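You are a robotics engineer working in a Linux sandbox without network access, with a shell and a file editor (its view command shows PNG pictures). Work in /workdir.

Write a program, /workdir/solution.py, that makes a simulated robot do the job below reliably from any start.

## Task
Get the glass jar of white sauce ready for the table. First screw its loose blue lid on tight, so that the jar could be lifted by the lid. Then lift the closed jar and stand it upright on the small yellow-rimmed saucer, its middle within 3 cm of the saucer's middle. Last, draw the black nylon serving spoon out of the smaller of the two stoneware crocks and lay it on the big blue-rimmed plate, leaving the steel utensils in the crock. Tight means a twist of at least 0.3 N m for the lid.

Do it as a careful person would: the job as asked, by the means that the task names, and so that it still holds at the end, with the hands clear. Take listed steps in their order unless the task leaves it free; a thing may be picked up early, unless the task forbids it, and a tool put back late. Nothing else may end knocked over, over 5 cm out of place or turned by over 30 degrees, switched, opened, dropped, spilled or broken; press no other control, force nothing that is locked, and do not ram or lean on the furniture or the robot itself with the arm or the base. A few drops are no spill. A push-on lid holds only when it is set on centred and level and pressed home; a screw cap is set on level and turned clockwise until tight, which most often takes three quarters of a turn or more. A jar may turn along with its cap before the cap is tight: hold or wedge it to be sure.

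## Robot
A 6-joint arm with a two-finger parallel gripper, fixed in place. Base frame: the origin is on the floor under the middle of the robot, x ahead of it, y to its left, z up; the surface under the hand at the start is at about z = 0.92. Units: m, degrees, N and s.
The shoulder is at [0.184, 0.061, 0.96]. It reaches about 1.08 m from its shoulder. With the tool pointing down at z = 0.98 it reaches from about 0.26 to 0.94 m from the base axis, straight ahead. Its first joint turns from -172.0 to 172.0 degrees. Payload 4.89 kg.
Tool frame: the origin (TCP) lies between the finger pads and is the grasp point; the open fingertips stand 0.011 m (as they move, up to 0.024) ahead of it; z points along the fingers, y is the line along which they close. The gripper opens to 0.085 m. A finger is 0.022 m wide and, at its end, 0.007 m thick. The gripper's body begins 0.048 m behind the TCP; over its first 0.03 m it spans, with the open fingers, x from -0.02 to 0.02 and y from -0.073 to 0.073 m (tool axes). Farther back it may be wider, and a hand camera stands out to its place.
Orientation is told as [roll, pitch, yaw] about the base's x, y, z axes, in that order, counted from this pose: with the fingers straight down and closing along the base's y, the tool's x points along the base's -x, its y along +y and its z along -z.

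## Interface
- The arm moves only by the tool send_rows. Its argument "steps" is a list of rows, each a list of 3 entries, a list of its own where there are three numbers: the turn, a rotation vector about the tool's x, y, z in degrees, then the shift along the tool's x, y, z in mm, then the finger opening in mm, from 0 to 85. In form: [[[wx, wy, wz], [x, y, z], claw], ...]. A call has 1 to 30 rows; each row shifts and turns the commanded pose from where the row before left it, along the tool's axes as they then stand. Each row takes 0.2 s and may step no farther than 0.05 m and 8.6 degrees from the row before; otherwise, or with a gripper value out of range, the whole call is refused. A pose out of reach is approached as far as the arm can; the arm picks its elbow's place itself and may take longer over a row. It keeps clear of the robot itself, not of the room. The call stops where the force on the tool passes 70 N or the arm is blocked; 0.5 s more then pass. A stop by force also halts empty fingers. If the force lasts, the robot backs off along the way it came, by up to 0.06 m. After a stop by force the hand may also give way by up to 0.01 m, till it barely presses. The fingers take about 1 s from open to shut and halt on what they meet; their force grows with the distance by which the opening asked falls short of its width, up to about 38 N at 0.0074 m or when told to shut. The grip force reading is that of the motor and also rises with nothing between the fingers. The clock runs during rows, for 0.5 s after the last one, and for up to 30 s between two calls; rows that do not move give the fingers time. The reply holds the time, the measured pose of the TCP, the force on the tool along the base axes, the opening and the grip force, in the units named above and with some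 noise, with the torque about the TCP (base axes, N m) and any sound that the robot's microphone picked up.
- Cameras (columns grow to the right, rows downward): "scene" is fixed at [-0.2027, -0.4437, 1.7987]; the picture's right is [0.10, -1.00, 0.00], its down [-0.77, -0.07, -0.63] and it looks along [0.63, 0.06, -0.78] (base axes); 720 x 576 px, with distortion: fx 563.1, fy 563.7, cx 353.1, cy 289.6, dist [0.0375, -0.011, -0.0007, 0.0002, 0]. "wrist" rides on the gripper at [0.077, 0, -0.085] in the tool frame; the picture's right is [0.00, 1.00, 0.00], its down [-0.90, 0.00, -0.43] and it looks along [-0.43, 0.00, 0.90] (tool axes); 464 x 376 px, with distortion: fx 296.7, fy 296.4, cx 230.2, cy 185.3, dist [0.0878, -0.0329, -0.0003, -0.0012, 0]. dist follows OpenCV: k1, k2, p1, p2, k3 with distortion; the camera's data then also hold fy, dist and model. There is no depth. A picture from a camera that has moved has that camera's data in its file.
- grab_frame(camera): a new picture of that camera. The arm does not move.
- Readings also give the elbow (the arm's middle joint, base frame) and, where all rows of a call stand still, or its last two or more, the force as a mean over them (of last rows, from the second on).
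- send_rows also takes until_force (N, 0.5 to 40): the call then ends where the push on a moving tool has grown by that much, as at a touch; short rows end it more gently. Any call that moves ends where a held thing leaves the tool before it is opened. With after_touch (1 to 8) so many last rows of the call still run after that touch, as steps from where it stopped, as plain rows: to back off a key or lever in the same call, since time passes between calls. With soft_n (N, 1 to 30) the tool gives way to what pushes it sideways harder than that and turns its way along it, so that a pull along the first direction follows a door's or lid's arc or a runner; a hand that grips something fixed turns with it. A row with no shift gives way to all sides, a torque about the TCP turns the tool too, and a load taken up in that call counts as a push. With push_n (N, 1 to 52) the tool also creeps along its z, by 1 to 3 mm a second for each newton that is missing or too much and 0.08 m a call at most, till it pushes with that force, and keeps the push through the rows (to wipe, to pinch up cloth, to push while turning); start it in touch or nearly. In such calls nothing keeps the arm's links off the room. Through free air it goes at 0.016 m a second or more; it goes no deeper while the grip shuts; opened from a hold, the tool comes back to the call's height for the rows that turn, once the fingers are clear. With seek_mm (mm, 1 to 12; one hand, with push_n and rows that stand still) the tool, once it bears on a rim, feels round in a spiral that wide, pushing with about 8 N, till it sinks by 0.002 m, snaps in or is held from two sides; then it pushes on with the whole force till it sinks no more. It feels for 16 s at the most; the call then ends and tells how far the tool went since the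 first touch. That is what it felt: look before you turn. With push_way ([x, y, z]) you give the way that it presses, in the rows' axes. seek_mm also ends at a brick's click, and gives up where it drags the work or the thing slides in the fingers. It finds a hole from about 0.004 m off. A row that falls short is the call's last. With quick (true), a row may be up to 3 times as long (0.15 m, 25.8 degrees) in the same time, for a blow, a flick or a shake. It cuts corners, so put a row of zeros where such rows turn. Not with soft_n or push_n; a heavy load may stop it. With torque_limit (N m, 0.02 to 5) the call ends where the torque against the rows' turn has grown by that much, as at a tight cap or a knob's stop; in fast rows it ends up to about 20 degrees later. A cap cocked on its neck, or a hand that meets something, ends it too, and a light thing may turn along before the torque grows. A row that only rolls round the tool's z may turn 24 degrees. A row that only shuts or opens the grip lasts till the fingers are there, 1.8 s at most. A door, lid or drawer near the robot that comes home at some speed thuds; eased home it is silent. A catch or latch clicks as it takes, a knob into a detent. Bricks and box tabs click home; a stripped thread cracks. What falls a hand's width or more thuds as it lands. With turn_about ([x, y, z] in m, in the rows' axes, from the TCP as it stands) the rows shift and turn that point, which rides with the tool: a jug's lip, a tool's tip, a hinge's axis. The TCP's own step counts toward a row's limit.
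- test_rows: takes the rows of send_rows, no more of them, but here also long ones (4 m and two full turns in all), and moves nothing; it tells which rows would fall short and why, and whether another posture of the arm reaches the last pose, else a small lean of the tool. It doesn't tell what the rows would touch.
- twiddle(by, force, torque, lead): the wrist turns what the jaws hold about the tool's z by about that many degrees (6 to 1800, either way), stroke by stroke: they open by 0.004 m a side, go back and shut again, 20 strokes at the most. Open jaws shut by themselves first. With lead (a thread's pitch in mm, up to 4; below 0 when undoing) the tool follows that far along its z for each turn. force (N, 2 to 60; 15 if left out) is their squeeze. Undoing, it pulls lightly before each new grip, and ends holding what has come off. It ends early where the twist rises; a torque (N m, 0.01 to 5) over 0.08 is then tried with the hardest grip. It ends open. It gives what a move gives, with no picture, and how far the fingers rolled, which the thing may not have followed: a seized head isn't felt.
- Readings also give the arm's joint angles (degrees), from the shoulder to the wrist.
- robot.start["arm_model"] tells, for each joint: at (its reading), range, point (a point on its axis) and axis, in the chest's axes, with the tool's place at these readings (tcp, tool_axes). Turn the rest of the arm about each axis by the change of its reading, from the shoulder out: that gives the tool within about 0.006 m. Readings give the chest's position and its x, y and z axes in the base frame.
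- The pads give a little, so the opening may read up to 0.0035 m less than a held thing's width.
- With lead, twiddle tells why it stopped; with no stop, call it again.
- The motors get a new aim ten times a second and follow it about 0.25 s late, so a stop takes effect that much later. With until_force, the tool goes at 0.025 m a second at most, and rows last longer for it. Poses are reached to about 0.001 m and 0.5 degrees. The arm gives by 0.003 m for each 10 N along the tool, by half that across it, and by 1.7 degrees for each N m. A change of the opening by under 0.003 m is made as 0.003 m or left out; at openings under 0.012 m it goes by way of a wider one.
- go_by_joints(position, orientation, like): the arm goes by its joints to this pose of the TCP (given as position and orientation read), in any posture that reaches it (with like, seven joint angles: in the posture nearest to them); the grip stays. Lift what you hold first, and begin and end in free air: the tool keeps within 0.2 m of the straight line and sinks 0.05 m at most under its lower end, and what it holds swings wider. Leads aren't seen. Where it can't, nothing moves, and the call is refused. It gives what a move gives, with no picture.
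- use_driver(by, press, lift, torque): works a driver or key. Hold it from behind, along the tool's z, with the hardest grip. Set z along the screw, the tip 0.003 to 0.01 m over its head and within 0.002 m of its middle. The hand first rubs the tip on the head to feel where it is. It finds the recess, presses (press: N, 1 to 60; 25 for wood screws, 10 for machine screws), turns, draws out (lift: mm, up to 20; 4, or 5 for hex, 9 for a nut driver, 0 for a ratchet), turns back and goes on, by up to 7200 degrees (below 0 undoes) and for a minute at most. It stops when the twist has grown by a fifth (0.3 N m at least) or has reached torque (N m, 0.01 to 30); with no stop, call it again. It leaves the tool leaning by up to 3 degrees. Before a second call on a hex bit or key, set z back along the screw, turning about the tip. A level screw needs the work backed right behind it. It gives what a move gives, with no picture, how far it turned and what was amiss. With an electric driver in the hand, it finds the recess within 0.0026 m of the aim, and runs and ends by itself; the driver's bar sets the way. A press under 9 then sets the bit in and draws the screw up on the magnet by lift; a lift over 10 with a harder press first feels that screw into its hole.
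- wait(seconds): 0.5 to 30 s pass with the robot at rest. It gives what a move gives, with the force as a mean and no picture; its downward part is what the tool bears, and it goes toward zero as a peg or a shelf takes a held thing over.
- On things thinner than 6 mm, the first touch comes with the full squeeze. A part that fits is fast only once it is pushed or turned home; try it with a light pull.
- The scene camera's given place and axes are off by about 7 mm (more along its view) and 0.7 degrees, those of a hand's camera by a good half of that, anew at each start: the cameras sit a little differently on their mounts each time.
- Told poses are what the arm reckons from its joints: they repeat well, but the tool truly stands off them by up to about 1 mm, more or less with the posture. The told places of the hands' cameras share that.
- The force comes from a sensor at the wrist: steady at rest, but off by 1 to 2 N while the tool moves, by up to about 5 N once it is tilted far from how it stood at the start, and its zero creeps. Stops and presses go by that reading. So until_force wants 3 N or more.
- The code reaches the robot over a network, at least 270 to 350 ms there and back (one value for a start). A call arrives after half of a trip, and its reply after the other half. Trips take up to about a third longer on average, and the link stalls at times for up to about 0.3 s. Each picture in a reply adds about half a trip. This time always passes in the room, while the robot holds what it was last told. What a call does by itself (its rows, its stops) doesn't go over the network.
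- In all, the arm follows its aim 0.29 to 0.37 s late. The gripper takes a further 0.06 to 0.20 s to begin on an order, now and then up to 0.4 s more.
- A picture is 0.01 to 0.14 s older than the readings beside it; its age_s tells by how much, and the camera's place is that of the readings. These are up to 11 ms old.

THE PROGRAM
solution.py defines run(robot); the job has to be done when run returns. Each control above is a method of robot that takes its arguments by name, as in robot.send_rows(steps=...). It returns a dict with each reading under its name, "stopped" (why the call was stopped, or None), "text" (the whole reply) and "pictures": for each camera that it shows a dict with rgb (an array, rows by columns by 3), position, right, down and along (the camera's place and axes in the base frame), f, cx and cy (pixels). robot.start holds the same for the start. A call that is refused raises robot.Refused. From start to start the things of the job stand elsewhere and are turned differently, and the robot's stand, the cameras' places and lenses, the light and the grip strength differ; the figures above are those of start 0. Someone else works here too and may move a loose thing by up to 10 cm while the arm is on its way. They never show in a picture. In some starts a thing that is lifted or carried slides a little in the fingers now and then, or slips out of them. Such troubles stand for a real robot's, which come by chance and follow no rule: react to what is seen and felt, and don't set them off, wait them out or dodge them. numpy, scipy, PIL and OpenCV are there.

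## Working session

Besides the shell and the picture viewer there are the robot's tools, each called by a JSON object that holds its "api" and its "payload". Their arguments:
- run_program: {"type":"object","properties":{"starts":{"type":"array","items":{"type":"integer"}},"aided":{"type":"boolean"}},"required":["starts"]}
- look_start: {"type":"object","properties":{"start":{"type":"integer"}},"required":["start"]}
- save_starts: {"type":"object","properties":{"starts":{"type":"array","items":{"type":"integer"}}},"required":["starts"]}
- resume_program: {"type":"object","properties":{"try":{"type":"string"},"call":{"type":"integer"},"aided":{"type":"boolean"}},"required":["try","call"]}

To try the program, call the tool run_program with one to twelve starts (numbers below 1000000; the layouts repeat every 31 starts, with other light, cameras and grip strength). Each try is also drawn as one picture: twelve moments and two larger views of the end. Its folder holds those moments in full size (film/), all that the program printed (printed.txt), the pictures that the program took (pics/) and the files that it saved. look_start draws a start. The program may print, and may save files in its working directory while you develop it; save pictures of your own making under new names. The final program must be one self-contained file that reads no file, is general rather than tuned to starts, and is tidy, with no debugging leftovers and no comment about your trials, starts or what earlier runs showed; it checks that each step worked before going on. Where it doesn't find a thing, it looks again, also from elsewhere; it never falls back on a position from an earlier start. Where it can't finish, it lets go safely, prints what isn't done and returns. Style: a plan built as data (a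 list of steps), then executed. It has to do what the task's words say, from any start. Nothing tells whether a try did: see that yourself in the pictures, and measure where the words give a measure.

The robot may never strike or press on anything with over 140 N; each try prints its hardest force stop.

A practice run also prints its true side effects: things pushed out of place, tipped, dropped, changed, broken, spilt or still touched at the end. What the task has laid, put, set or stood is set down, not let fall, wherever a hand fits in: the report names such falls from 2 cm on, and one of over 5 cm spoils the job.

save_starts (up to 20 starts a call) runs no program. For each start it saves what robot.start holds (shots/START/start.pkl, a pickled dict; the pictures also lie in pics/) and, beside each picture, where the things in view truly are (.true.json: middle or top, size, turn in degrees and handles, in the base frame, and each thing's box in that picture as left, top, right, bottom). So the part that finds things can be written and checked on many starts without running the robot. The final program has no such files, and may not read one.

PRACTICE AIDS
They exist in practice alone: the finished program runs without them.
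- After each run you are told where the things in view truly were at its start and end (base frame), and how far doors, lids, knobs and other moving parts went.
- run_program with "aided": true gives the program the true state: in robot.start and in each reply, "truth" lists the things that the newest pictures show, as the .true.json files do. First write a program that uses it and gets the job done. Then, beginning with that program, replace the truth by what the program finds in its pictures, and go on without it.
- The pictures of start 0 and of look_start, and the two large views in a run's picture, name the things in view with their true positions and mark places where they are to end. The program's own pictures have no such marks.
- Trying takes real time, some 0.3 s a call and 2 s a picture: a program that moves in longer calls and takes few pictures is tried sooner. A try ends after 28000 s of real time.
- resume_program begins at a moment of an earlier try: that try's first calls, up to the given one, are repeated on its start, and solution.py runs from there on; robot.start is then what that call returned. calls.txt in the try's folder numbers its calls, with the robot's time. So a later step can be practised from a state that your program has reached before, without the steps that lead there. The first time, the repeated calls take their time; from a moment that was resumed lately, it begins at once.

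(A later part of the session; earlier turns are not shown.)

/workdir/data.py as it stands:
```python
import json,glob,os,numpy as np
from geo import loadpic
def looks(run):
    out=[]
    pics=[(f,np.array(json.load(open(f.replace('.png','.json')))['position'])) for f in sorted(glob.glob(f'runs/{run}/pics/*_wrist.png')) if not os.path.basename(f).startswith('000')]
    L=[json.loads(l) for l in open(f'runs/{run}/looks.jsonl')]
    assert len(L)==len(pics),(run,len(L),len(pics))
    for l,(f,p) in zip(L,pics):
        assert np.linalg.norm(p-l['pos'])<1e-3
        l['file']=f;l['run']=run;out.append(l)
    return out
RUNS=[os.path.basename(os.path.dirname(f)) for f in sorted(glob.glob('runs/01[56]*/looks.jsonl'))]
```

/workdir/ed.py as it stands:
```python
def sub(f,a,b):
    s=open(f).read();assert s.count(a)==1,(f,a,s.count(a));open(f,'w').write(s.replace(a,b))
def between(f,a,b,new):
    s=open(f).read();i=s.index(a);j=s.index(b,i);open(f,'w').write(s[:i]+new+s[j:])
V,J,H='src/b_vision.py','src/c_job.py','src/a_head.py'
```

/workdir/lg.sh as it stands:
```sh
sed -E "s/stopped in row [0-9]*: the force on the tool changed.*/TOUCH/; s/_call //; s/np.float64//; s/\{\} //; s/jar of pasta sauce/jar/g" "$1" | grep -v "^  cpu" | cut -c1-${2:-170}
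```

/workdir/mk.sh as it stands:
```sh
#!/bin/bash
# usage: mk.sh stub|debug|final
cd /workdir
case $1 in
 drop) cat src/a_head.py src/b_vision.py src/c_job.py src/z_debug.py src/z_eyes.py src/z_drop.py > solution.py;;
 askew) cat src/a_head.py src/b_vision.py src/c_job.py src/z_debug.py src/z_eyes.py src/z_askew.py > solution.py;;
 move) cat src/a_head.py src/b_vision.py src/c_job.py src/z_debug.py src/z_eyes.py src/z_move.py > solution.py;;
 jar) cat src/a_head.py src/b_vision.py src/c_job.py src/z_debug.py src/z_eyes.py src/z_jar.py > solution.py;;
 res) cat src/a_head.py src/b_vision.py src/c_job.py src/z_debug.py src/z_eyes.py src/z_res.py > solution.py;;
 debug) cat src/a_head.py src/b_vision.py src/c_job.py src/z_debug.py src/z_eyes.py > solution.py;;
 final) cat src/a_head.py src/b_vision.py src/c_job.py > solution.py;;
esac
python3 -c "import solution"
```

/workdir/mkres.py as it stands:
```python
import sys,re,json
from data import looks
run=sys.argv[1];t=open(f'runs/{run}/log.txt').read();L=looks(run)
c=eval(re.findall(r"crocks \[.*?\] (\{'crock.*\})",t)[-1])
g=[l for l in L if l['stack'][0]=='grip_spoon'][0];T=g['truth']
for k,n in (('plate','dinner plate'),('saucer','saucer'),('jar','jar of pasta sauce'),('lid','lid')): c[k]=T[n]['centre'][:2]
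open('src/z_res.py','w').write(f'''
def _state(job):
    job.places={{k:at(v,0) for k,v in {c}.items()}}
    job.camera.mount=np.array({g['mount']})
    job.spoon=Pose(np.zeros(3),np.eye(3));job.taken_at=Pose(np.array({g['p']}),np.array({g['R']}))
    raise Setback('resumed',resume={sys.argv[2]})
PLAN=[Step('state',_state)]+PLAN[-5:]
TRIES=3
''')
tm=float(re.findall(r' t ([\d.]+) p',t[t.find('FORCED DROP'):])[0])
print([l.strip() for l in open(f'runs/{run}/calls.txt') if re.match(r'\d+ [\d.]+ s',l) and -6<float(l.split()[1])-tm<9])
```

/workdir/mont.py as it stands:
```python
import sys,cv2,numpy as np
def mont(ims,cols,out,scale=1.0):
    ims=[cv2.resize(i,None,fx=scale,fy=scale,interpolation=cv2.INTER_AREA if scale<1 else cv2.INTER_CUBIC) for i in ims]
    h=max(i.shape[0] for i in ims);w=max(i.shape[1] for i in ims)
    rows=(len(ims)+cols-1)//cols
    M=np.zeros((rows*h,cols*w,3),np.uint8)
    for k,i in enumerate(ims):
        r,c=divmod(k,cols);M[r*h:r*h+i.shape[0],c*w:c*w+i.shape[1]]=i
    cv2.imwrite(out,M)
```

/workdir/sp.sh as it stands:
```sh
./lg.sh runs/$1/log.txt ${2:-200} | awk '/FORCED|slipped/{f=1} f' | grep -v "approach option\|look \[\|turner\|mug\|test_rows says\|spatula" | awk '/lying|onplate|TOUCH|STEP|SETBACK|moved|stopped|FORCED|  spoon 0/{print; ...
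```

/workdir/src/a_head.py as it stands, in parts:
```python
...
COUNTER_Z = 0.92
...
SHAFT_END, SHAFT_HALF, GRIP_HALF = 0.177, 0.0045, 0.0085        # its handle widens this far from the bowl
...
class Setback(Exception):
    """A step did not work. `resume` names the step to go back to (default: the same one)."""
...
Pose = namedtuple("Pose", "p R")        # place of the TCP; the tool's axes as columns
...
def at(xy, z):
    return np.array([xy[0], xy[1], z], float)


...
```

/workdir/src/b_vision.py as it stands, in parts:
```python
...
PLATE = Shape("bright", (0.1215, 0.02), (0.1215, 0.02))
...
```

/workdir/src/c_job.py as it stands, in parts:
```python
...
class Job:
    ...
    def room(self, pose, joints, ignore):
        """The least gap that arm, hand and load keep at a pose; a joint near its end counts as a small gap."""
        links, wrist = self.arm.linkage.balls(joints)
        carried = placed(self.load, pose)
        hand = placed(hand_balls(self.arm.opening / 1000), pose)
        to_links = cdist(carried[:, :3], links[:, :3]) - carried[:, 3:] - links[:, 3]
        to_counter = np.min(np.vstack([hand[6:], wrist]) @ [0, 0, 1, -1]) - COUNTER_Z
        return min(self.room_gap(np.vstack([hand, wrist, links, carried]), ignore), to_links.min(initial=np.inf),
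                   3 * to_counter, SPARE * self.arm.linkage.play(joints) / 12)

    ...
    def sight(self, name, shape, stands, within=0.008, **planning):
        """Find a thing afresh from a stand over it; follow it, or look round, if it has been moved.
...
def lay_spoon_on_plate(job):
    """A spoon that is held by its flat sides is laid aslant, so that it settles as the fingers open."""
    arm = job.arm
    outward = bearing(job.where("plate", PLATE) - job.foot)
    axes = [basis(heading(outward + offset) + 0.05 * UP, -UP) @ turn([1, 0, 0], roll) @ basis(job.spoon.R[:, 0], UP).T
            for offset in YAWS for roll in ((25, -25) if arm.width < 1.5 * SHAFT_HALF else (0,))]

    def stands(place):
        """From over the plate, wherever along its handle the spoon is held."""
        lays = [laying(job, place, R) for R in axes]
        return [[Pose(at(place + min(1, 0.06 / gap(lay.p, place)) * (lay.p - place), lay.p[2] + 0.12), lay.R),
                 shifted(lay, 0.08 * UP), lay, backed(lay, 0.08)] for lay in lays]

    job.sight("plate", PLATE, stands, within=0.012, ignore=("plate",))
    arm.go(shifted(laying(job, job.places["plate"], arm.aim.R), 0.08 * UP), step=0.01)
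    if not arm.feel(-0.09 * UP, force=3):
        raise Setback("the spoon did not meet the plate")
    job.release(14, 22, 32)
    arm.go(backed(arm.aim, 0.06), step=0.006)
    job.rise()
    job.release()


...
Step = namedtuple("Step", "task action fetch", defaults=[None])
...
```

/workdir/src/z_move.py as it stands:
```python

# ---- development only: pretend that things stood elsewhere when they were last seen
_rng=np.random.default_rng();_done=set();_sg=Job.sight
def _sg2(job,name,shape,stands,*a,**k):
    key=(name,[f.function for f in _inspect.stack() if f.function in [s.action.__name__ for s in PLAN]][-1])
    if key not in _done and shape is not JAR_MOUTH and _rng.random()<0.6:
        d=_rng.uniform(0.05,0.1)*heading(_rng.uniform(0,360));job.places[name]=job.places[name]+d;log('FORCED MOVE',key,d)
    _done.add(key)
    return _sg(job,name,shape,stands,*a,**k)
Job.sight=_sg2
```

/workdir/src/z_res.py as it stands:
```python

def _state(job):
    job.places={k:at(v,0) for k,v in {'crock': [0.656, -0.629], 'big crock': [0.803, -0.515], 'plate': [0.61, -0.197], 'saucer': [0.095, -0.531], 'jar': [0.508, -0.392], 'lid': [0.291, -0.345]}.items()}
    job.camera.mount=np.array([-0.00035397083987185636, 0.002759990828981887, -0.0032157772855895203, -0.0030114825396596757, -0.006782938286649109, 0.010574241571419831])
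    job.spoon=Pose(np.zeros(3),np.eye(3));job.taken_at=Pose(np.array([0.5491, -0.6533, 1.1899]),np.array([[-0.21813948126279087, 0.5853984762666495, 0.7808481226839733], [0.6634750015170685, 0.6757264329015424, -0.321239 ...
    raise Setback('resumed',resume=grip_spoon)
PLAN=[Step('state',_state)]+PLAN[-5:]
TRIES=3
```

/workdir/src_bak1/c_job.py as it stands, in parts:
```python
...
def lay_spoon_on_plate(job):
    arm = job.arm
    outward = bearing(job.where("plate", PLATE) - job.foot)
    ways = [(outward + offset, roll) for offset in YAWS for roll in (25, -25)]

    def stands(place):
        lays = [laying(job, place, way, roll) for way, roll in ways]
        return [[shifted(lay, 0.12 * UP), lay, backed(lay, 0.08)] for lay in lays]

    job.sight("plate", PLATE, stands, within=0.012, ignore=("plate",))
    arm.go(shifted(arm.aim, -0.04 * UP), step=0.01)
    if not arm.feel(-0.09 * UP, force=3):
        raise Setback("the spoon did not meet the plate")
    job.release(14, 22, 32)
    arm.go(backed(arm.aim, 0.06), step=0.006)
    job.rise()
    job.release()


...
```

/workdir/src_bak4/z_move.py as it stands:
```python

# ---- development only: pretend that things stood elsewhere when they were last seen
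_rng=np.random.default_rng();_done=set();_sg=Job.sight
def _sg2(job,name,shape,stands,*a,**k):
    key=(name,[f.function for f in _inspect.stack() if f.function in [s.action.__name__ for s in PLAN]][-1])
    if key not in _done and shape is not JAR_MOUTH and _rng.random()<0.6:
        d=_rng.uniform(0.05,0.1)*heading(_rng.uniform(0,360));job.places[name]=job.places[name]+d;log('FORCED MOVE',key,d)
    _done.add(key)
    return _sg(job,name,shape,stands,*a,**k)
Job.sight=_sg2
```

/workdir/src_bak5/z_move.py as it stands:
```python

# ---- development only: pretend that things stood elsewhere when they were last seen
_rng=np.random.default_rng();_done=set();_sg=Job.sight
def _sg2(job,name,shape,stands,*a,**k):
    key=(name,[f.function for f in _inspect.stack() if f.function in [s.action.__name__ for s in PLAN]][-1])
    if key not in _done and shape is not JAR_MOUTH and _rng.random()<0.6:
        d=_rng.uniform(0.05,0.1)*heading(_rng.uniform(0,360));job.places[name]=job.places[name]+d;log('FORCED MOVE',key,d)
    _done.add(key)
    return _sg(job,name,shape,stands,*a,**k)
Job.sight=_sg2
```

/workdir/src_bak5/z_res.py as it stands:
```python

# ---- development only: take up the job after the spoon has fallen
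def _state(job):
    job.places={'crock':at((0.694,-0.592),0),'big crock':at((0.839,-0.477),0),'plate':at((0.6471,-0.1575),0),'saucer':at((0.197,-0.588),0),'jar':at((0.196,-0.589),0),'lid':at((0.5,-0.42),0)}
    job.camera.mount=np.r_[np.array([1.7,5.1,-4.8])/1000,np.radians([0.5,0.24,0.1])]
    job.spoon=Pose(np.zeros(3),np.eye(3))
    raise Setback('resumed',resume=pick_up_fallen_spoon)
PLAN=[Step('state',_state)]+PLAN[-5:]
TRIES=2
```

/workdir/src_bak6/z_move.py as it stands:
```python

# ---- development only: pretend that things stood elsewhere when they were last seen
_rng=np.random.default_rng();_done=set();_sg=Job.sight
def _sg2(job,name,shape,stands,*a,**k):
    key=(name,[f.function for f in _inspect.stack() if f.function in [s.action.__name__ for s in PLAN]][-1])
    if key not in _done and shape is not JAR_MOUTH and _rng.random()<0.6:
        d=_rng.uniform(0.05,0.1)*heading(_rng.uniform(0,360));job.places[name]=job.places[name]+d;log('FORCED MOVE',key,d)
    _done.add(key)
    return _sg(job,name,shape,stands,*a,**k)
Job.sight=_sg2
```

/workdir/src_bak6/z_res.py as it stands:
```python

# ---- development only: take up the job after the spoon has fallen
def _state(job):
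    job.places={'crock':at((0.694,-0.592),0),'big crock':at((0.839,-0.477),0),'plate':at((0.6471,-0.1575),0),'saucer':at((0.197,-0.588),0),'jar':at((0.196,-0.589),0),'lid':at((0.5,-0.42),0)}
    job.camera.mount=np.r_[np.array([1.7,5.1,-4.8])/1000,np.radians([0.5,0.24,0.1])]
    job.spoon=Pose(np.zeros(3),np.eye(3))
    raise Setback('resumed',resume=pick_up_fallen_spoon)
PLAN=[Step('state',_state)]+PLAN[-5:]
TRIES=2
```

```bash
cd /workdir && python3 mkres.py 069_start225 pick_up_fallen_spoon >/dev/null; ./mk.sh res
```

```text
(no output)
```

{"api": "resume_program", "payload": {"try": "069_start225", "call": 112, "aided": true}}

```text
start 225: the program ran to its end; ended at 201 s after 41 calls; force stops 0; side effects: none; picture: runs/071_start225/film.png
truly, at the start (base frame, m): jar of pasta sauce middle [0.317, -0.489, 0.999], turned 5.0 degrees; saucer middle [0.048, -0.564, 0.929], turned -95.0 degrees; serving spoon middle [0.614, -0.626, 1.077], turned -130.0 degrees; dinner plate middle [0.576, -0.16, 0.932], turned 135.0 degrees; lid middle [0.257, -0.308, 0.927], turned 135.0 degrees; slotted turner middle [0.6, -0.576, 1.073], turned 117.0 degrees
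truly, at the end (base frame, m): jar of pasta sauce middle [0.317, -0.489, 0.999], turned 5.0 degrees; saucer middle [0.048, -0.564, 0.929], turned -95.0 degrees; serving spoon middle [0.553, -0.151, 0.948], turned -17.0 degrees; dinner plate middle [0.576, -0.16, 0.932], turned 135.0 degrees; lid middle [0.257, -0.308, 0.927], turned 135.0 degrees; spatula middle [0.788, -0.447, 1.069], turned 25.0 degrees; slotted turner middle [0.74, -0.5, 1.09], turned -154.0 degrees
truly, parts that move: blind cord pull turns from -1 (shut) to 40 (open) degrees: 0 at the start, 0 to 0 on the way, 0 at the end
state: resumed
Done: the closed jar stands on the saucer and the black spoon lies on the plate.
```

```bash
cd /workdir && ./lg.sh runs/070_start226/log.txt 170 | grep -v "look \[\|turner\|mug" | tail -38; cat > src/z_res.py <<'EOF'

def _state(job):
    job.places={'crock':at((0.659,-0.560),0),'big crock':at((0.805,-0.444),0),'plate':at((0.643,-0.092),0),'saucer':at((0.392,-0.617),0),'jar':at((0.392,-0.617),0),'lid':at((0.418,-0.441),0)}
    job.camera.mount=np.r_[np.array([2.9,0.2,-4.4])/1000,np.radians([-0.2,0.63,0.18])]
    job.spoon=Pose(np.zeros(3),np.eye(3))
    raise Setback('resumed',resume=pick_up_fallen_spoon)
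PLAN=[Step('state',_state)]+PLAN[-5:]
TRIES=3
EOF
./mk.sh res
```

```text
    approach option 0 of 2 cpu 0.0
    7 t 110.7 p [0.4506, -0.6386, 1.2669] F [1.2, -2.4, 2.7] Tz 0.34 w 0.04 0.0 j7 -85.0
    approach option 0 of 2 cpu 0.0
      spoon 0.72 [ 0.479 -0.677  1.21 ] [-0.78 -0.17  0.6 ] [-0.31  0.94 -0.15]
      spoon 0.58 [ 0.463 -0.679  1.22 ] [-0.87  0.02  0.5 ] [-0.14  0.95 -0.28]
      spoon 0.38 [ 0.503 -0.756  1.191] [-0.71 -0.26  0.65] [0.07 0.9  0.43]
    1 t 117.5 p [0.4506, -0.6384, 1.267] F [1.3, -2.6, 2.4] Tz 0.37 w 0.04 0.1 j7 -85.0
    15 t 121.8 p [0.4193, -0.5389, 1.2476] F [2.8, -0.1, 2.9] Tz -0.28 w 0.04 0.0 j7 49.0
    approach option 0 of 1 cpu 0.0
    {'until_force': 5} 17 t 126.2 p [0.4662, -0.5966, 1.2153] F [2.6, -0.2, 2.1] Tz -0.25 w 0.04 0.0 j7 50.8
      spoon 0.73 [ 0.479 -0.678  1.211] [-0.78 -0.18  0.6 ] [-0.32  0.94 -0.13]
    {'until_force': 5} 18 t 131.3 p [0.5185, -0.6601, 1.1801] F [2.1, -0.1, 2.5] Tz -0.19 w 0.04 0.0 j7 52.1
    1 t 133.3 p [0.5188, -0.66, 1.1806] F [3.8, 0.5, 4.8] Tz -0.12 w 0.0033 37.8 j7 52.7
STEP draw the spoon out of the crock
    19 t 138.4 p [0.398, -0.5825, 1.2753] F [2.5, 0.4, 0.5] Tz -0.37 w 0.0033 37.8 j7 54.6
    8 t 140.9 p [0.3062, -0.4641, 1.2761] F [3.0, -0.2, 1.1] Tz -0.41 w 0.0033 38.1 j7 52.2
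STEP have the spoon in the hand
STEP lay the spoon on the plate
    30 t 148.9 p [0.6527, -0.2073, 1.1311] F [2.3, -0.3, 5.1] Tz -0.36 w 0.0037 38.2 j7 65.3
    26 t 155.1 p [0.6526, -0.2077, 1.0765] F [1.0, -0.2, -2.4] Tz -0.07 w 0.0033 37.9 j7 12.0
    approach option 1 of 36 cpu 0.3
     moved serving spoon [0.579, -0.658, 1.137] [0.582, -0.179, 1.082] -29.0 116
     moved dinner plate [0.61, -0.197, 0.932] [0.606, -0.198, 0.932] 137.0 0
      locate PLATE 0.62 [ 0.607  -0.1954] err [1.  2.6]
    5 t 157.5 p [0.6495, -0.2058, 1.0364] F [0.2, 0.1, -1.6] Tz -0.03 w 0.0033 37.9 j7 12.0
    {'until_force': 3} 30 t 161.2 p [0.6493, -0.2064, 0.9993] F [0.5, 0.7, -0.7] Tz 0.04 w 0.0033 38.0 j7 12.0 TOUCH
    1 t 162.5 p [0.6493, -0.2064, 0.9994] F [0.2, 0.6, -0.7] Tz 0.02 w 0.0141 0.0 j7 12.0
    1 t 163.9 p [0.6493, -0.2064, 0.9993] F [0.7, 0.5, -0.6] Tz 0.01 w 0.0218 0.1 j7 12.0
    1 t 165.2 p [0.6493, -0.2064, 0.9993] F [0.5, 0.6, -0.4] Tz 0.02 w 0.0318 0.0 j7 12.0
    10 t 168.2 p [0.6874, -0.1973, 1.0446] F [0.6, -0.2, -1.7] Tz -0.08 w 0.0318 0.0 j7 13.5
    5 t 170.1 p [0.6879, -0.1973, 1.1158] F [0.7, 0.2, -1.6] Tz -0.07 w 0.0318 0.1 j7 13.4
    1 t 172.1 p [0.6877, -0.1975, 1.1158] F [0.8, 0.1, -1.5] Tz -0.07 w 0.0851 0.2 j7 13.5
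STEP check the spoon on the plate
    7 t 175.1 p [0.6573, -0.2308, 1.1634] F [0.0, -0.5, 0.2] Tz 0.0 w 0.0851 0.1 j7 2.6
    approach option 0 of 54 cpu 0.1
     moved serving spoon [0.582, -0.179, 1.082] [0.569, -0.167, 0.948] -28.0 180
      locate PLATE 0.75 [ 0.6083 -0.1962] err [2.3 1.8]
      onplate True [ 0.57  -0.165] -28 err 2 -1 [0.569, -0.167, 0.948]
```

{"api": "resume_program", "payload": {"try": "064_start503", "call": 172, "aided": true}}

```text
start 503: the program ran to its end; ended at 723 s after 232 calls; force stops 0; side effects: none; picture: runs/072_start503/film.png
truly, at the start (base frame, m): jar of pasta sauce middle [0.418, -0.441, 0.999], turned 106.0 degrees; saucer middle [0.392, -0.617, 0.929], turned 49.0 degrees; serving spoon middle [0.649, -0.59, 1.077], turned -130.0 degrees; dinner plate middle [0.643, -0.092, 0.932], turned 135.0 degrees; lid middle [0.325, -0.24, 0.927], turned 135.0 degrees
truly, at the end (base frame, m): jar of pasta sauce middle [0.393, -0.618, 1.006], turned 82.0 degrees; saucer middle [0.392, -0.617, 0.929], turned 49.0 degrees; serving spoon middle [0.605, -0.094, 0.957], turned -7.0 degrees; dinner plate middle [0.644, -0.097, 0.932], turned 137.0 degrees; spatula middle [0.82, -0.413, 1.069], turned 29.0 degrees; slotted turner middle [0.775, -0.468, 1.09], turned -153.0 degrees; big stoneware crock middle [0.805, -0.444, 1.023], turned 135.0 degrees; slotted turner middle [0.651, -0.543, 1.077], turned 102.0 degrees; serving spoon middle [0.68, -0.549, 1.064], turned 0.0 degrees; small stoneware crock middle [0.658, -0.561, 1.016], turned 135.0 degrees; coral pattern mug middle [0.899, -0.376, 1.473], turned -134.0 degrees
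truly, parts that move: hot tap turns from 0 (shut) to 80 (open) degrees: 0 at the start, 0 to 0 on the way, 0 at the end; tap spout turns from -45 (shut) to 45 (open) degrees: 0 at the start, 0 to 0 on the way, 0 at the end
state: resumed
check the spoon on the plate: the spoon does not lie on the plate
have the spoon in the hand: could not find the spoon
take hold of the black spoon: the spoon is no longer in the crock
have the spoon in the hand: the fingers did not get hold of the spoon
have the spoon in the hand: the fingers did not get hold of the spoon
Not done: have the spoon in the hand; lay the spoon on the plate; check the spoon on the plate.
```

```bash
cd /workdir && ./sp.sh 072_start503 >/dev/null; ./lg.sh runs/072_start503/log.txt 170 | grep -v "look \[\|turner\|mug\|approach option" | awk '/STEP check/{n++} n<2' | sed -n 4,52p | cut -c1-150; python3 - <<'EOF'
import cv2,numpy as np
from mont import mont
from data import looks
ims=[]
for r,k in (('072_start503',3),('070_start226',3)):
  for l in [l for l in looks(r) if 'lay_spoon_on_plate' in l['stack'] or 'look_on_plate' in l['stack']][(r[2]=='2'):][:k]:
    im=cv2.imread(l['file']);cv2.putText(im,r[9:]+' '+l['file'].split('/')[-1][:3]+' '+l['stack'][1],(5,20),0,0.55,(0,0,255),2);ims.append(im)
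mont([cv2.resize(i,None,fx=.75,fy=.75) for i in ims],3,'/tmp/m.png')
EOF
```

```text
    1 t 275.9 p [0.4195, -0.3406, 1.4264] F [0.4, -0.2, 0.0] Tz 0.0 w 0.0852 0.0 j7 -19.9
STEP have the spoon in the hand
    1 t 277.1 p [0.4195, -0.3405, 1.4265] F [0.3, -0.2, 0.3] Tz 0.01 w 0.0852 0.0 j7 -19.9
    14 t 281.1 p [0.6812, -0.1401, 1.1618] F [0.4, 0.1, 0.7] Tz 0.01 w 0.0852 0.0 j7 24.7
      locate PLATE 0.75 [ 0.6437 -0.0926] err [ 0.7 -0.6]
      onplate False [0.63, -0.445, 0.936]
    11 t 285.2 p [0.5008, -0.362, 1.2954] F [-0.1, 0.3, 0.1] Tz -0.01 w 0.0852 0.0 j7 -1.6
      lying 0.55 [ 0.631 -0.449] -36 err 4 -1 [0.63, -0.445, 0.936]
    6 t 292.2 p [0.5977, -0.4076, 1.2246] F [-0.2, -0.4, 0.3] Tz 0.0 w 0.0852 0.0 j7 2.8
      lying 0.54 [ 0.633 -0.451] -36 err 7 -1 [0.63, -0.445, 0.936]
    1 t 298.4 p [0.5975, -0.4076, 1.2248] F [-0.2, -0.1, 0.0] Tz -0.01 w 0.0364 0.1 j7 2.8
    9 t 303.1 p [0.5225, -0.3723, 0.995] F [-0.3, 0.4, 0.6] Tz 0.03 w 0.0364 0.0 j7 -15.5
    {'until_force': 4} 19 t 308.0 p [0.5228, -0.373, 0.9428] F [-0.1, 0.5, 1.4] Tz 0.0 w 0.0367 0.5 j7 -15.6 TOUCH
    1 t 309.1 p [0.5228, -0.3729, 0.9458] F [-0.1, 0.0, 0.3] Tz 0.02 w 0.0364 0.0 j7 -15.5
    1 t 310.8 p [0.523, -0.3727, 0.9458] F [0.6, 0.7, 0.5] Tz 0.24 w 0.0196 38.2 j7 -15.9
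    10 t 313.7 p [0.4499, -0.32, 0.9658] F [0.2, 0.3, -0.7] Tz 0.01 w 0.0088 38.2 j7 -17.9
    3 t 315.2 p [0.4506, -0.3189, 1.0063] F [-0.2, 0.1, -0.7] Tz -0.01 w 0.0088 37.6 j7 -17.7
STEP lay the spoon on the plate
    30 t 324.9 p [0.5852, -0.0817, 1.1294] F [-0.1, -0.1, -0.5] Tz 0.01 w 0.0088 37.6 j7 -14.4
    3 t 326.4 p [0.5854, -0.0826, 1.0796] F [0.1, 0.0, -0.1] Tz 0.02 w 0.0088 37.5 j7 -14.5
     moved serving spoon [0.63, -0.445, 0.936] [0.714, -0.102, 1.073] -9.0 90
      locate PLATE 0.76 [ 0.6426 -0.0956] err [-0.4 -3.6]
    12 t 330.4 p [0.481, -0.069, 1.0398] F [0.5, 0.2, -0.7] Tz 0.01 w 0.0088 37.8 j7 -18.8
    {'until_force': 3} 30 t 336.3 p [0.4814, -0.0693, 0.9681] F [-0.1, 0.2, -0.3] Tz 0.0 w 0.0088 37.6 j7 -18.8 TOUCH
    1 t 338.0 p [0.4816, -0.0693, 0.9681] F [-0.2, 0.1, 0.3] Tz -0.01 w 0.0136 0.0 j7 -18.8
    1 t 339.5 p [0.4815, -0.0693, 0.9681] F [0.0, 0.1, 0.3] Tz 0.01 w 0.0216 0.1 j7 -18.8
    1 t 340.8 p [0.4815, -0.0693, 0.9681] F [-0.2, 0.4, 0.5] Tz 0.0 w 0.0316 0.1 j7 -18.8
    10 t 343.8 p [0.4791, -0.069, 1.0285] F [0.1, -0.3, -0.3] Tz -0.01 w 0.0316 0.0 j7 -18.9
    7 t 346.1 p [0.4788, -0.0686, 1.1313] F [0.8, 0.0, -0.1] Tz -0.02 w 0.0316 0.1 j7 -18.9
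    1 t 348.0 p [0.4788, -0.0686, 1.1311] F [0.4, 0.1, -0.1] Tz -0.01 w 0.0852 0.2 j7 -18.9
STEP check the spoon on the plate
    8 t 350.9 p [0.7036, -0.1051, 1.1628] F [-0.1, 0.1, 0.2] Tz 0.01 w 0.0852 0.1 j7 -10.8
     moved serving spoon [0.714, -0.102, 1.073] [0.608, -0.088, 0.957] -9.0 91
      locate PLATE 0.75 [ 0.6453 -0.0937] err [ 2.3 -1.7]
      onplate False [0.608, -0.088, 0.957]
SETBACK Setback('the spoon does not lie on the plate')
    1 t 352.6 p [0.7036, -0.1052, 1.1629] F [-0.1, 0.4, -0.2] Tz 0.01 w 0.0852 0.1 j7 -10.9
    1 t 353.8 p [0.7036, -0.1052, 1.1629] F [0.1, 0.3, 0.0] Tz 0.02 w 0.0852 0.1 j7 -10.9
STEP have the spoon in the hand
    1 t 354.9 p [0.7036, -0.1052, 1.1629] F [0.2, 0.5, 0.0] Tz 0.02 w 0.0852 0.1 j7 -10.9
    3 t 356.7 p [0.7062, -0.1038, 1.163] F [-0.3, -0.2, 0.2] Tz -0.01 w 0.0852 0.1 j7 -10.7
      locate PLATE 0.75 [ 0.6429 -0.0924] err [-0.1 -0.4]
      onplate False [0.608, -0.088, 0.957]
    13 t 361.1 p [0.4824, -0.3945, 1.2967] F [0.3, -0.2, 0.2] Tz 0.02 w 0.0852 0.2 j7 -47.1
      lying 0.27 [ 0.611 -0.209] 146 err 121 155 [0.608, -0.088, 0.957]
    8 t 368.2 p [0.5594, -0.2006, 1.2262] F [0.2, -0.2, 0.2] Tz 0.02 w 0.0852 0.0 j7 -26.9
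      lying 0.23 [ 0.537 -0.157] -44 err 100 -35 [0.608, -0.088, 0.957]
    6 t 375.1 p [0.5917, -0.0837, 1.2958] F [-0.1, -0.5, 0.2] Tz 0.01 w 0.0852 0.1 j7 -14.0
      lying 0.23 [0.771 0.124] 46 err 267 55 [0.608, -0.088, 0.957]
```

View /tmp/m.png

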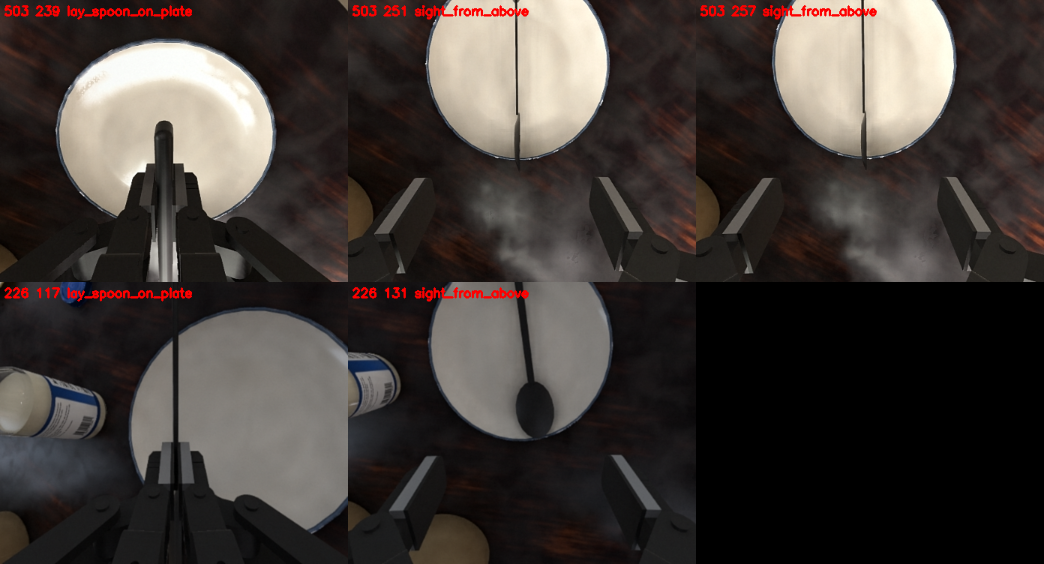

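```bash
cd /workdir && cat > /tmp/e6.py <<'EOF'
from ed import *
sub(J,'''        to_counter = np.min(np.vstack([hand[6:], wrist]) @ [0, 0, 1, -1]) - COUNTER_Z
''','''        aloft = np.vstack([hand[6:], wrist] + [carried] * ("landing" not in ignore))
        to_counter = np.min(aloft[:, 2] - aloft[:, 3]) - COUNTER_Z
''')
sub(J,'''"""A spoon that is held by its flat sides is laid aslant, so that it settles as the fingers open."""''','''"""The spoon is laid aslant, so that it settles as the fingers open and is not left standing on its edge."""''')
sub(J,"for roll in ((25, -25) if arm.width < 1.5 * SHAFT_HALF else (0,))]","for roll in (25, -25)]")
sub(J,'''job.sight("plate", PLATE, stands, within=0.012, ignore=("plate",))''','''job.sight("plate", PLATE, stands, within=0.012, ignore_there=("plate", "landing"))''')
EOF
PYTHONPATH=. python3 /tmp/e6.py; ./mk.sh res
```

```text
(no output)
```

{"api": "resume_program", "payload": {"try": "064_start503", "call": 172, "aided": true}}

```text
start 503: the program ran to its end; ended at 351 s after 43 calls; force stops 0; side effects: none; picture: runs/073_start503/film.png
truly, at the start (base frame, m): jar of pasta sauce middle [0.418, -0.441, 0.999], turned 106.0 degrees; saucer middle [0.392, -0.617, 0.929], turned 49.0 degrees; serving spoon middle [0.649, -0.59, 1.077], turned -130.0 degrees; dinner plate middle [0.643, -0.092, 0.932], turned 135.0 degrees; lid middle [0.325, -0.24, 0.927], turned 135.0 degrees
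truly, at the end (base frame, m): jar of pasta sauce middle [0.393, -0.618, 1.006], turned 82.0 degrees; saucer middle [0.392, -0.617, 0.929], turned 49.0 degrees; serving spoon middle [0.608, -0.088, 0.948], turned -10.0 degrees; dinner plate middle [0.643, -0.092, 0.932], turned 135.0 degrees; spatula middle [0.82, -0.413, 1.069], turned 29.0 degrees; slotted turner middle [0.775, -0.468, 1.09], turned -153.0 degrees; big stoneware crock middle [0.805, -0.444, 1.023], turned 135.0 degrees; coral pattern mug middle [0.899, -0.376, 1.473], turned -134.0 degrees; slotted turner middle [0.651, -0.543, 1.077], turned 103.0 degrees
state: resumed
Done: the closed jar stands on the saucer and the black spoon lies on the plate.
```

```bash
cd /workdir && python3 mkres.py 069_start226 grip_spoon >/dev/null; ./mk.sh res
```

```text
(no output)
```

{"api": "resume_program", "payload": {"try": "069_start226", "call": 68, "aided": true}}

```text
start 226: the program ran to its end; ended at 178 s after 40 calls; force stops 0; side effects: none; picture: runs/074_start226/film.png
truly, at the start (base frame, m): jar of pasta sauce middle [0.508, -0.392, 0.999], turned 2.0 degrees; saucer middle [0.095, -0.531, 0.929], turned -87.0 degrees; serving spoon middle [0.649, -0.661, 1.077], turned -130.0 degrees; dinner plate middle [0.61, -0.197, 0.932], turned 135.0 degrees
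truly, at the end (base frame, m): jar of pasta sauce middle [0.508, -0.392, 0.999], turned 2.0 degrees; saucer middle [0.095, -0.531, 0.929], turned -87.0 degrees; serving spoon middle [0.578, -0.174, 0.948], turned -25.0 degrees; dinner plate middle [0.61, -0.197, 0.932], turned 135.0 degrees; spatula middle [0.82, -0.484, 1.069], turned 29.0 degrees; slotted turner middle [0.773, -0.535, 1.09], turned -156.0 degrees; big stoneware crock middle [0.805, -0.515, 1.023], turned 135.0 degrees; slotted turner middle [0.636, -0.611, 1.073], turned 116.0 degrees; serving spoon middle [0.681, -0.616, 1.064], turned 2.0 degrees; small stoneware crock middle [0.659, -0.631, 1.016], turned 135.0 degrees; lid middle [0.291, -0.345, 0.927], turned 135.0 degrees
truly, parts that move: blind cord pull turns from -1 (shut) to 40 (open) degrees: 0 at the start, 0 to 0 on the way, 0 at the end
state: resumed
Done: the closed jar stands on the saucer and the black spoon lies on the plate.
```

```bash
cd /workdir && cp -r src src_bak7 && ./mk.sh drop
```

```text
(no output)
```

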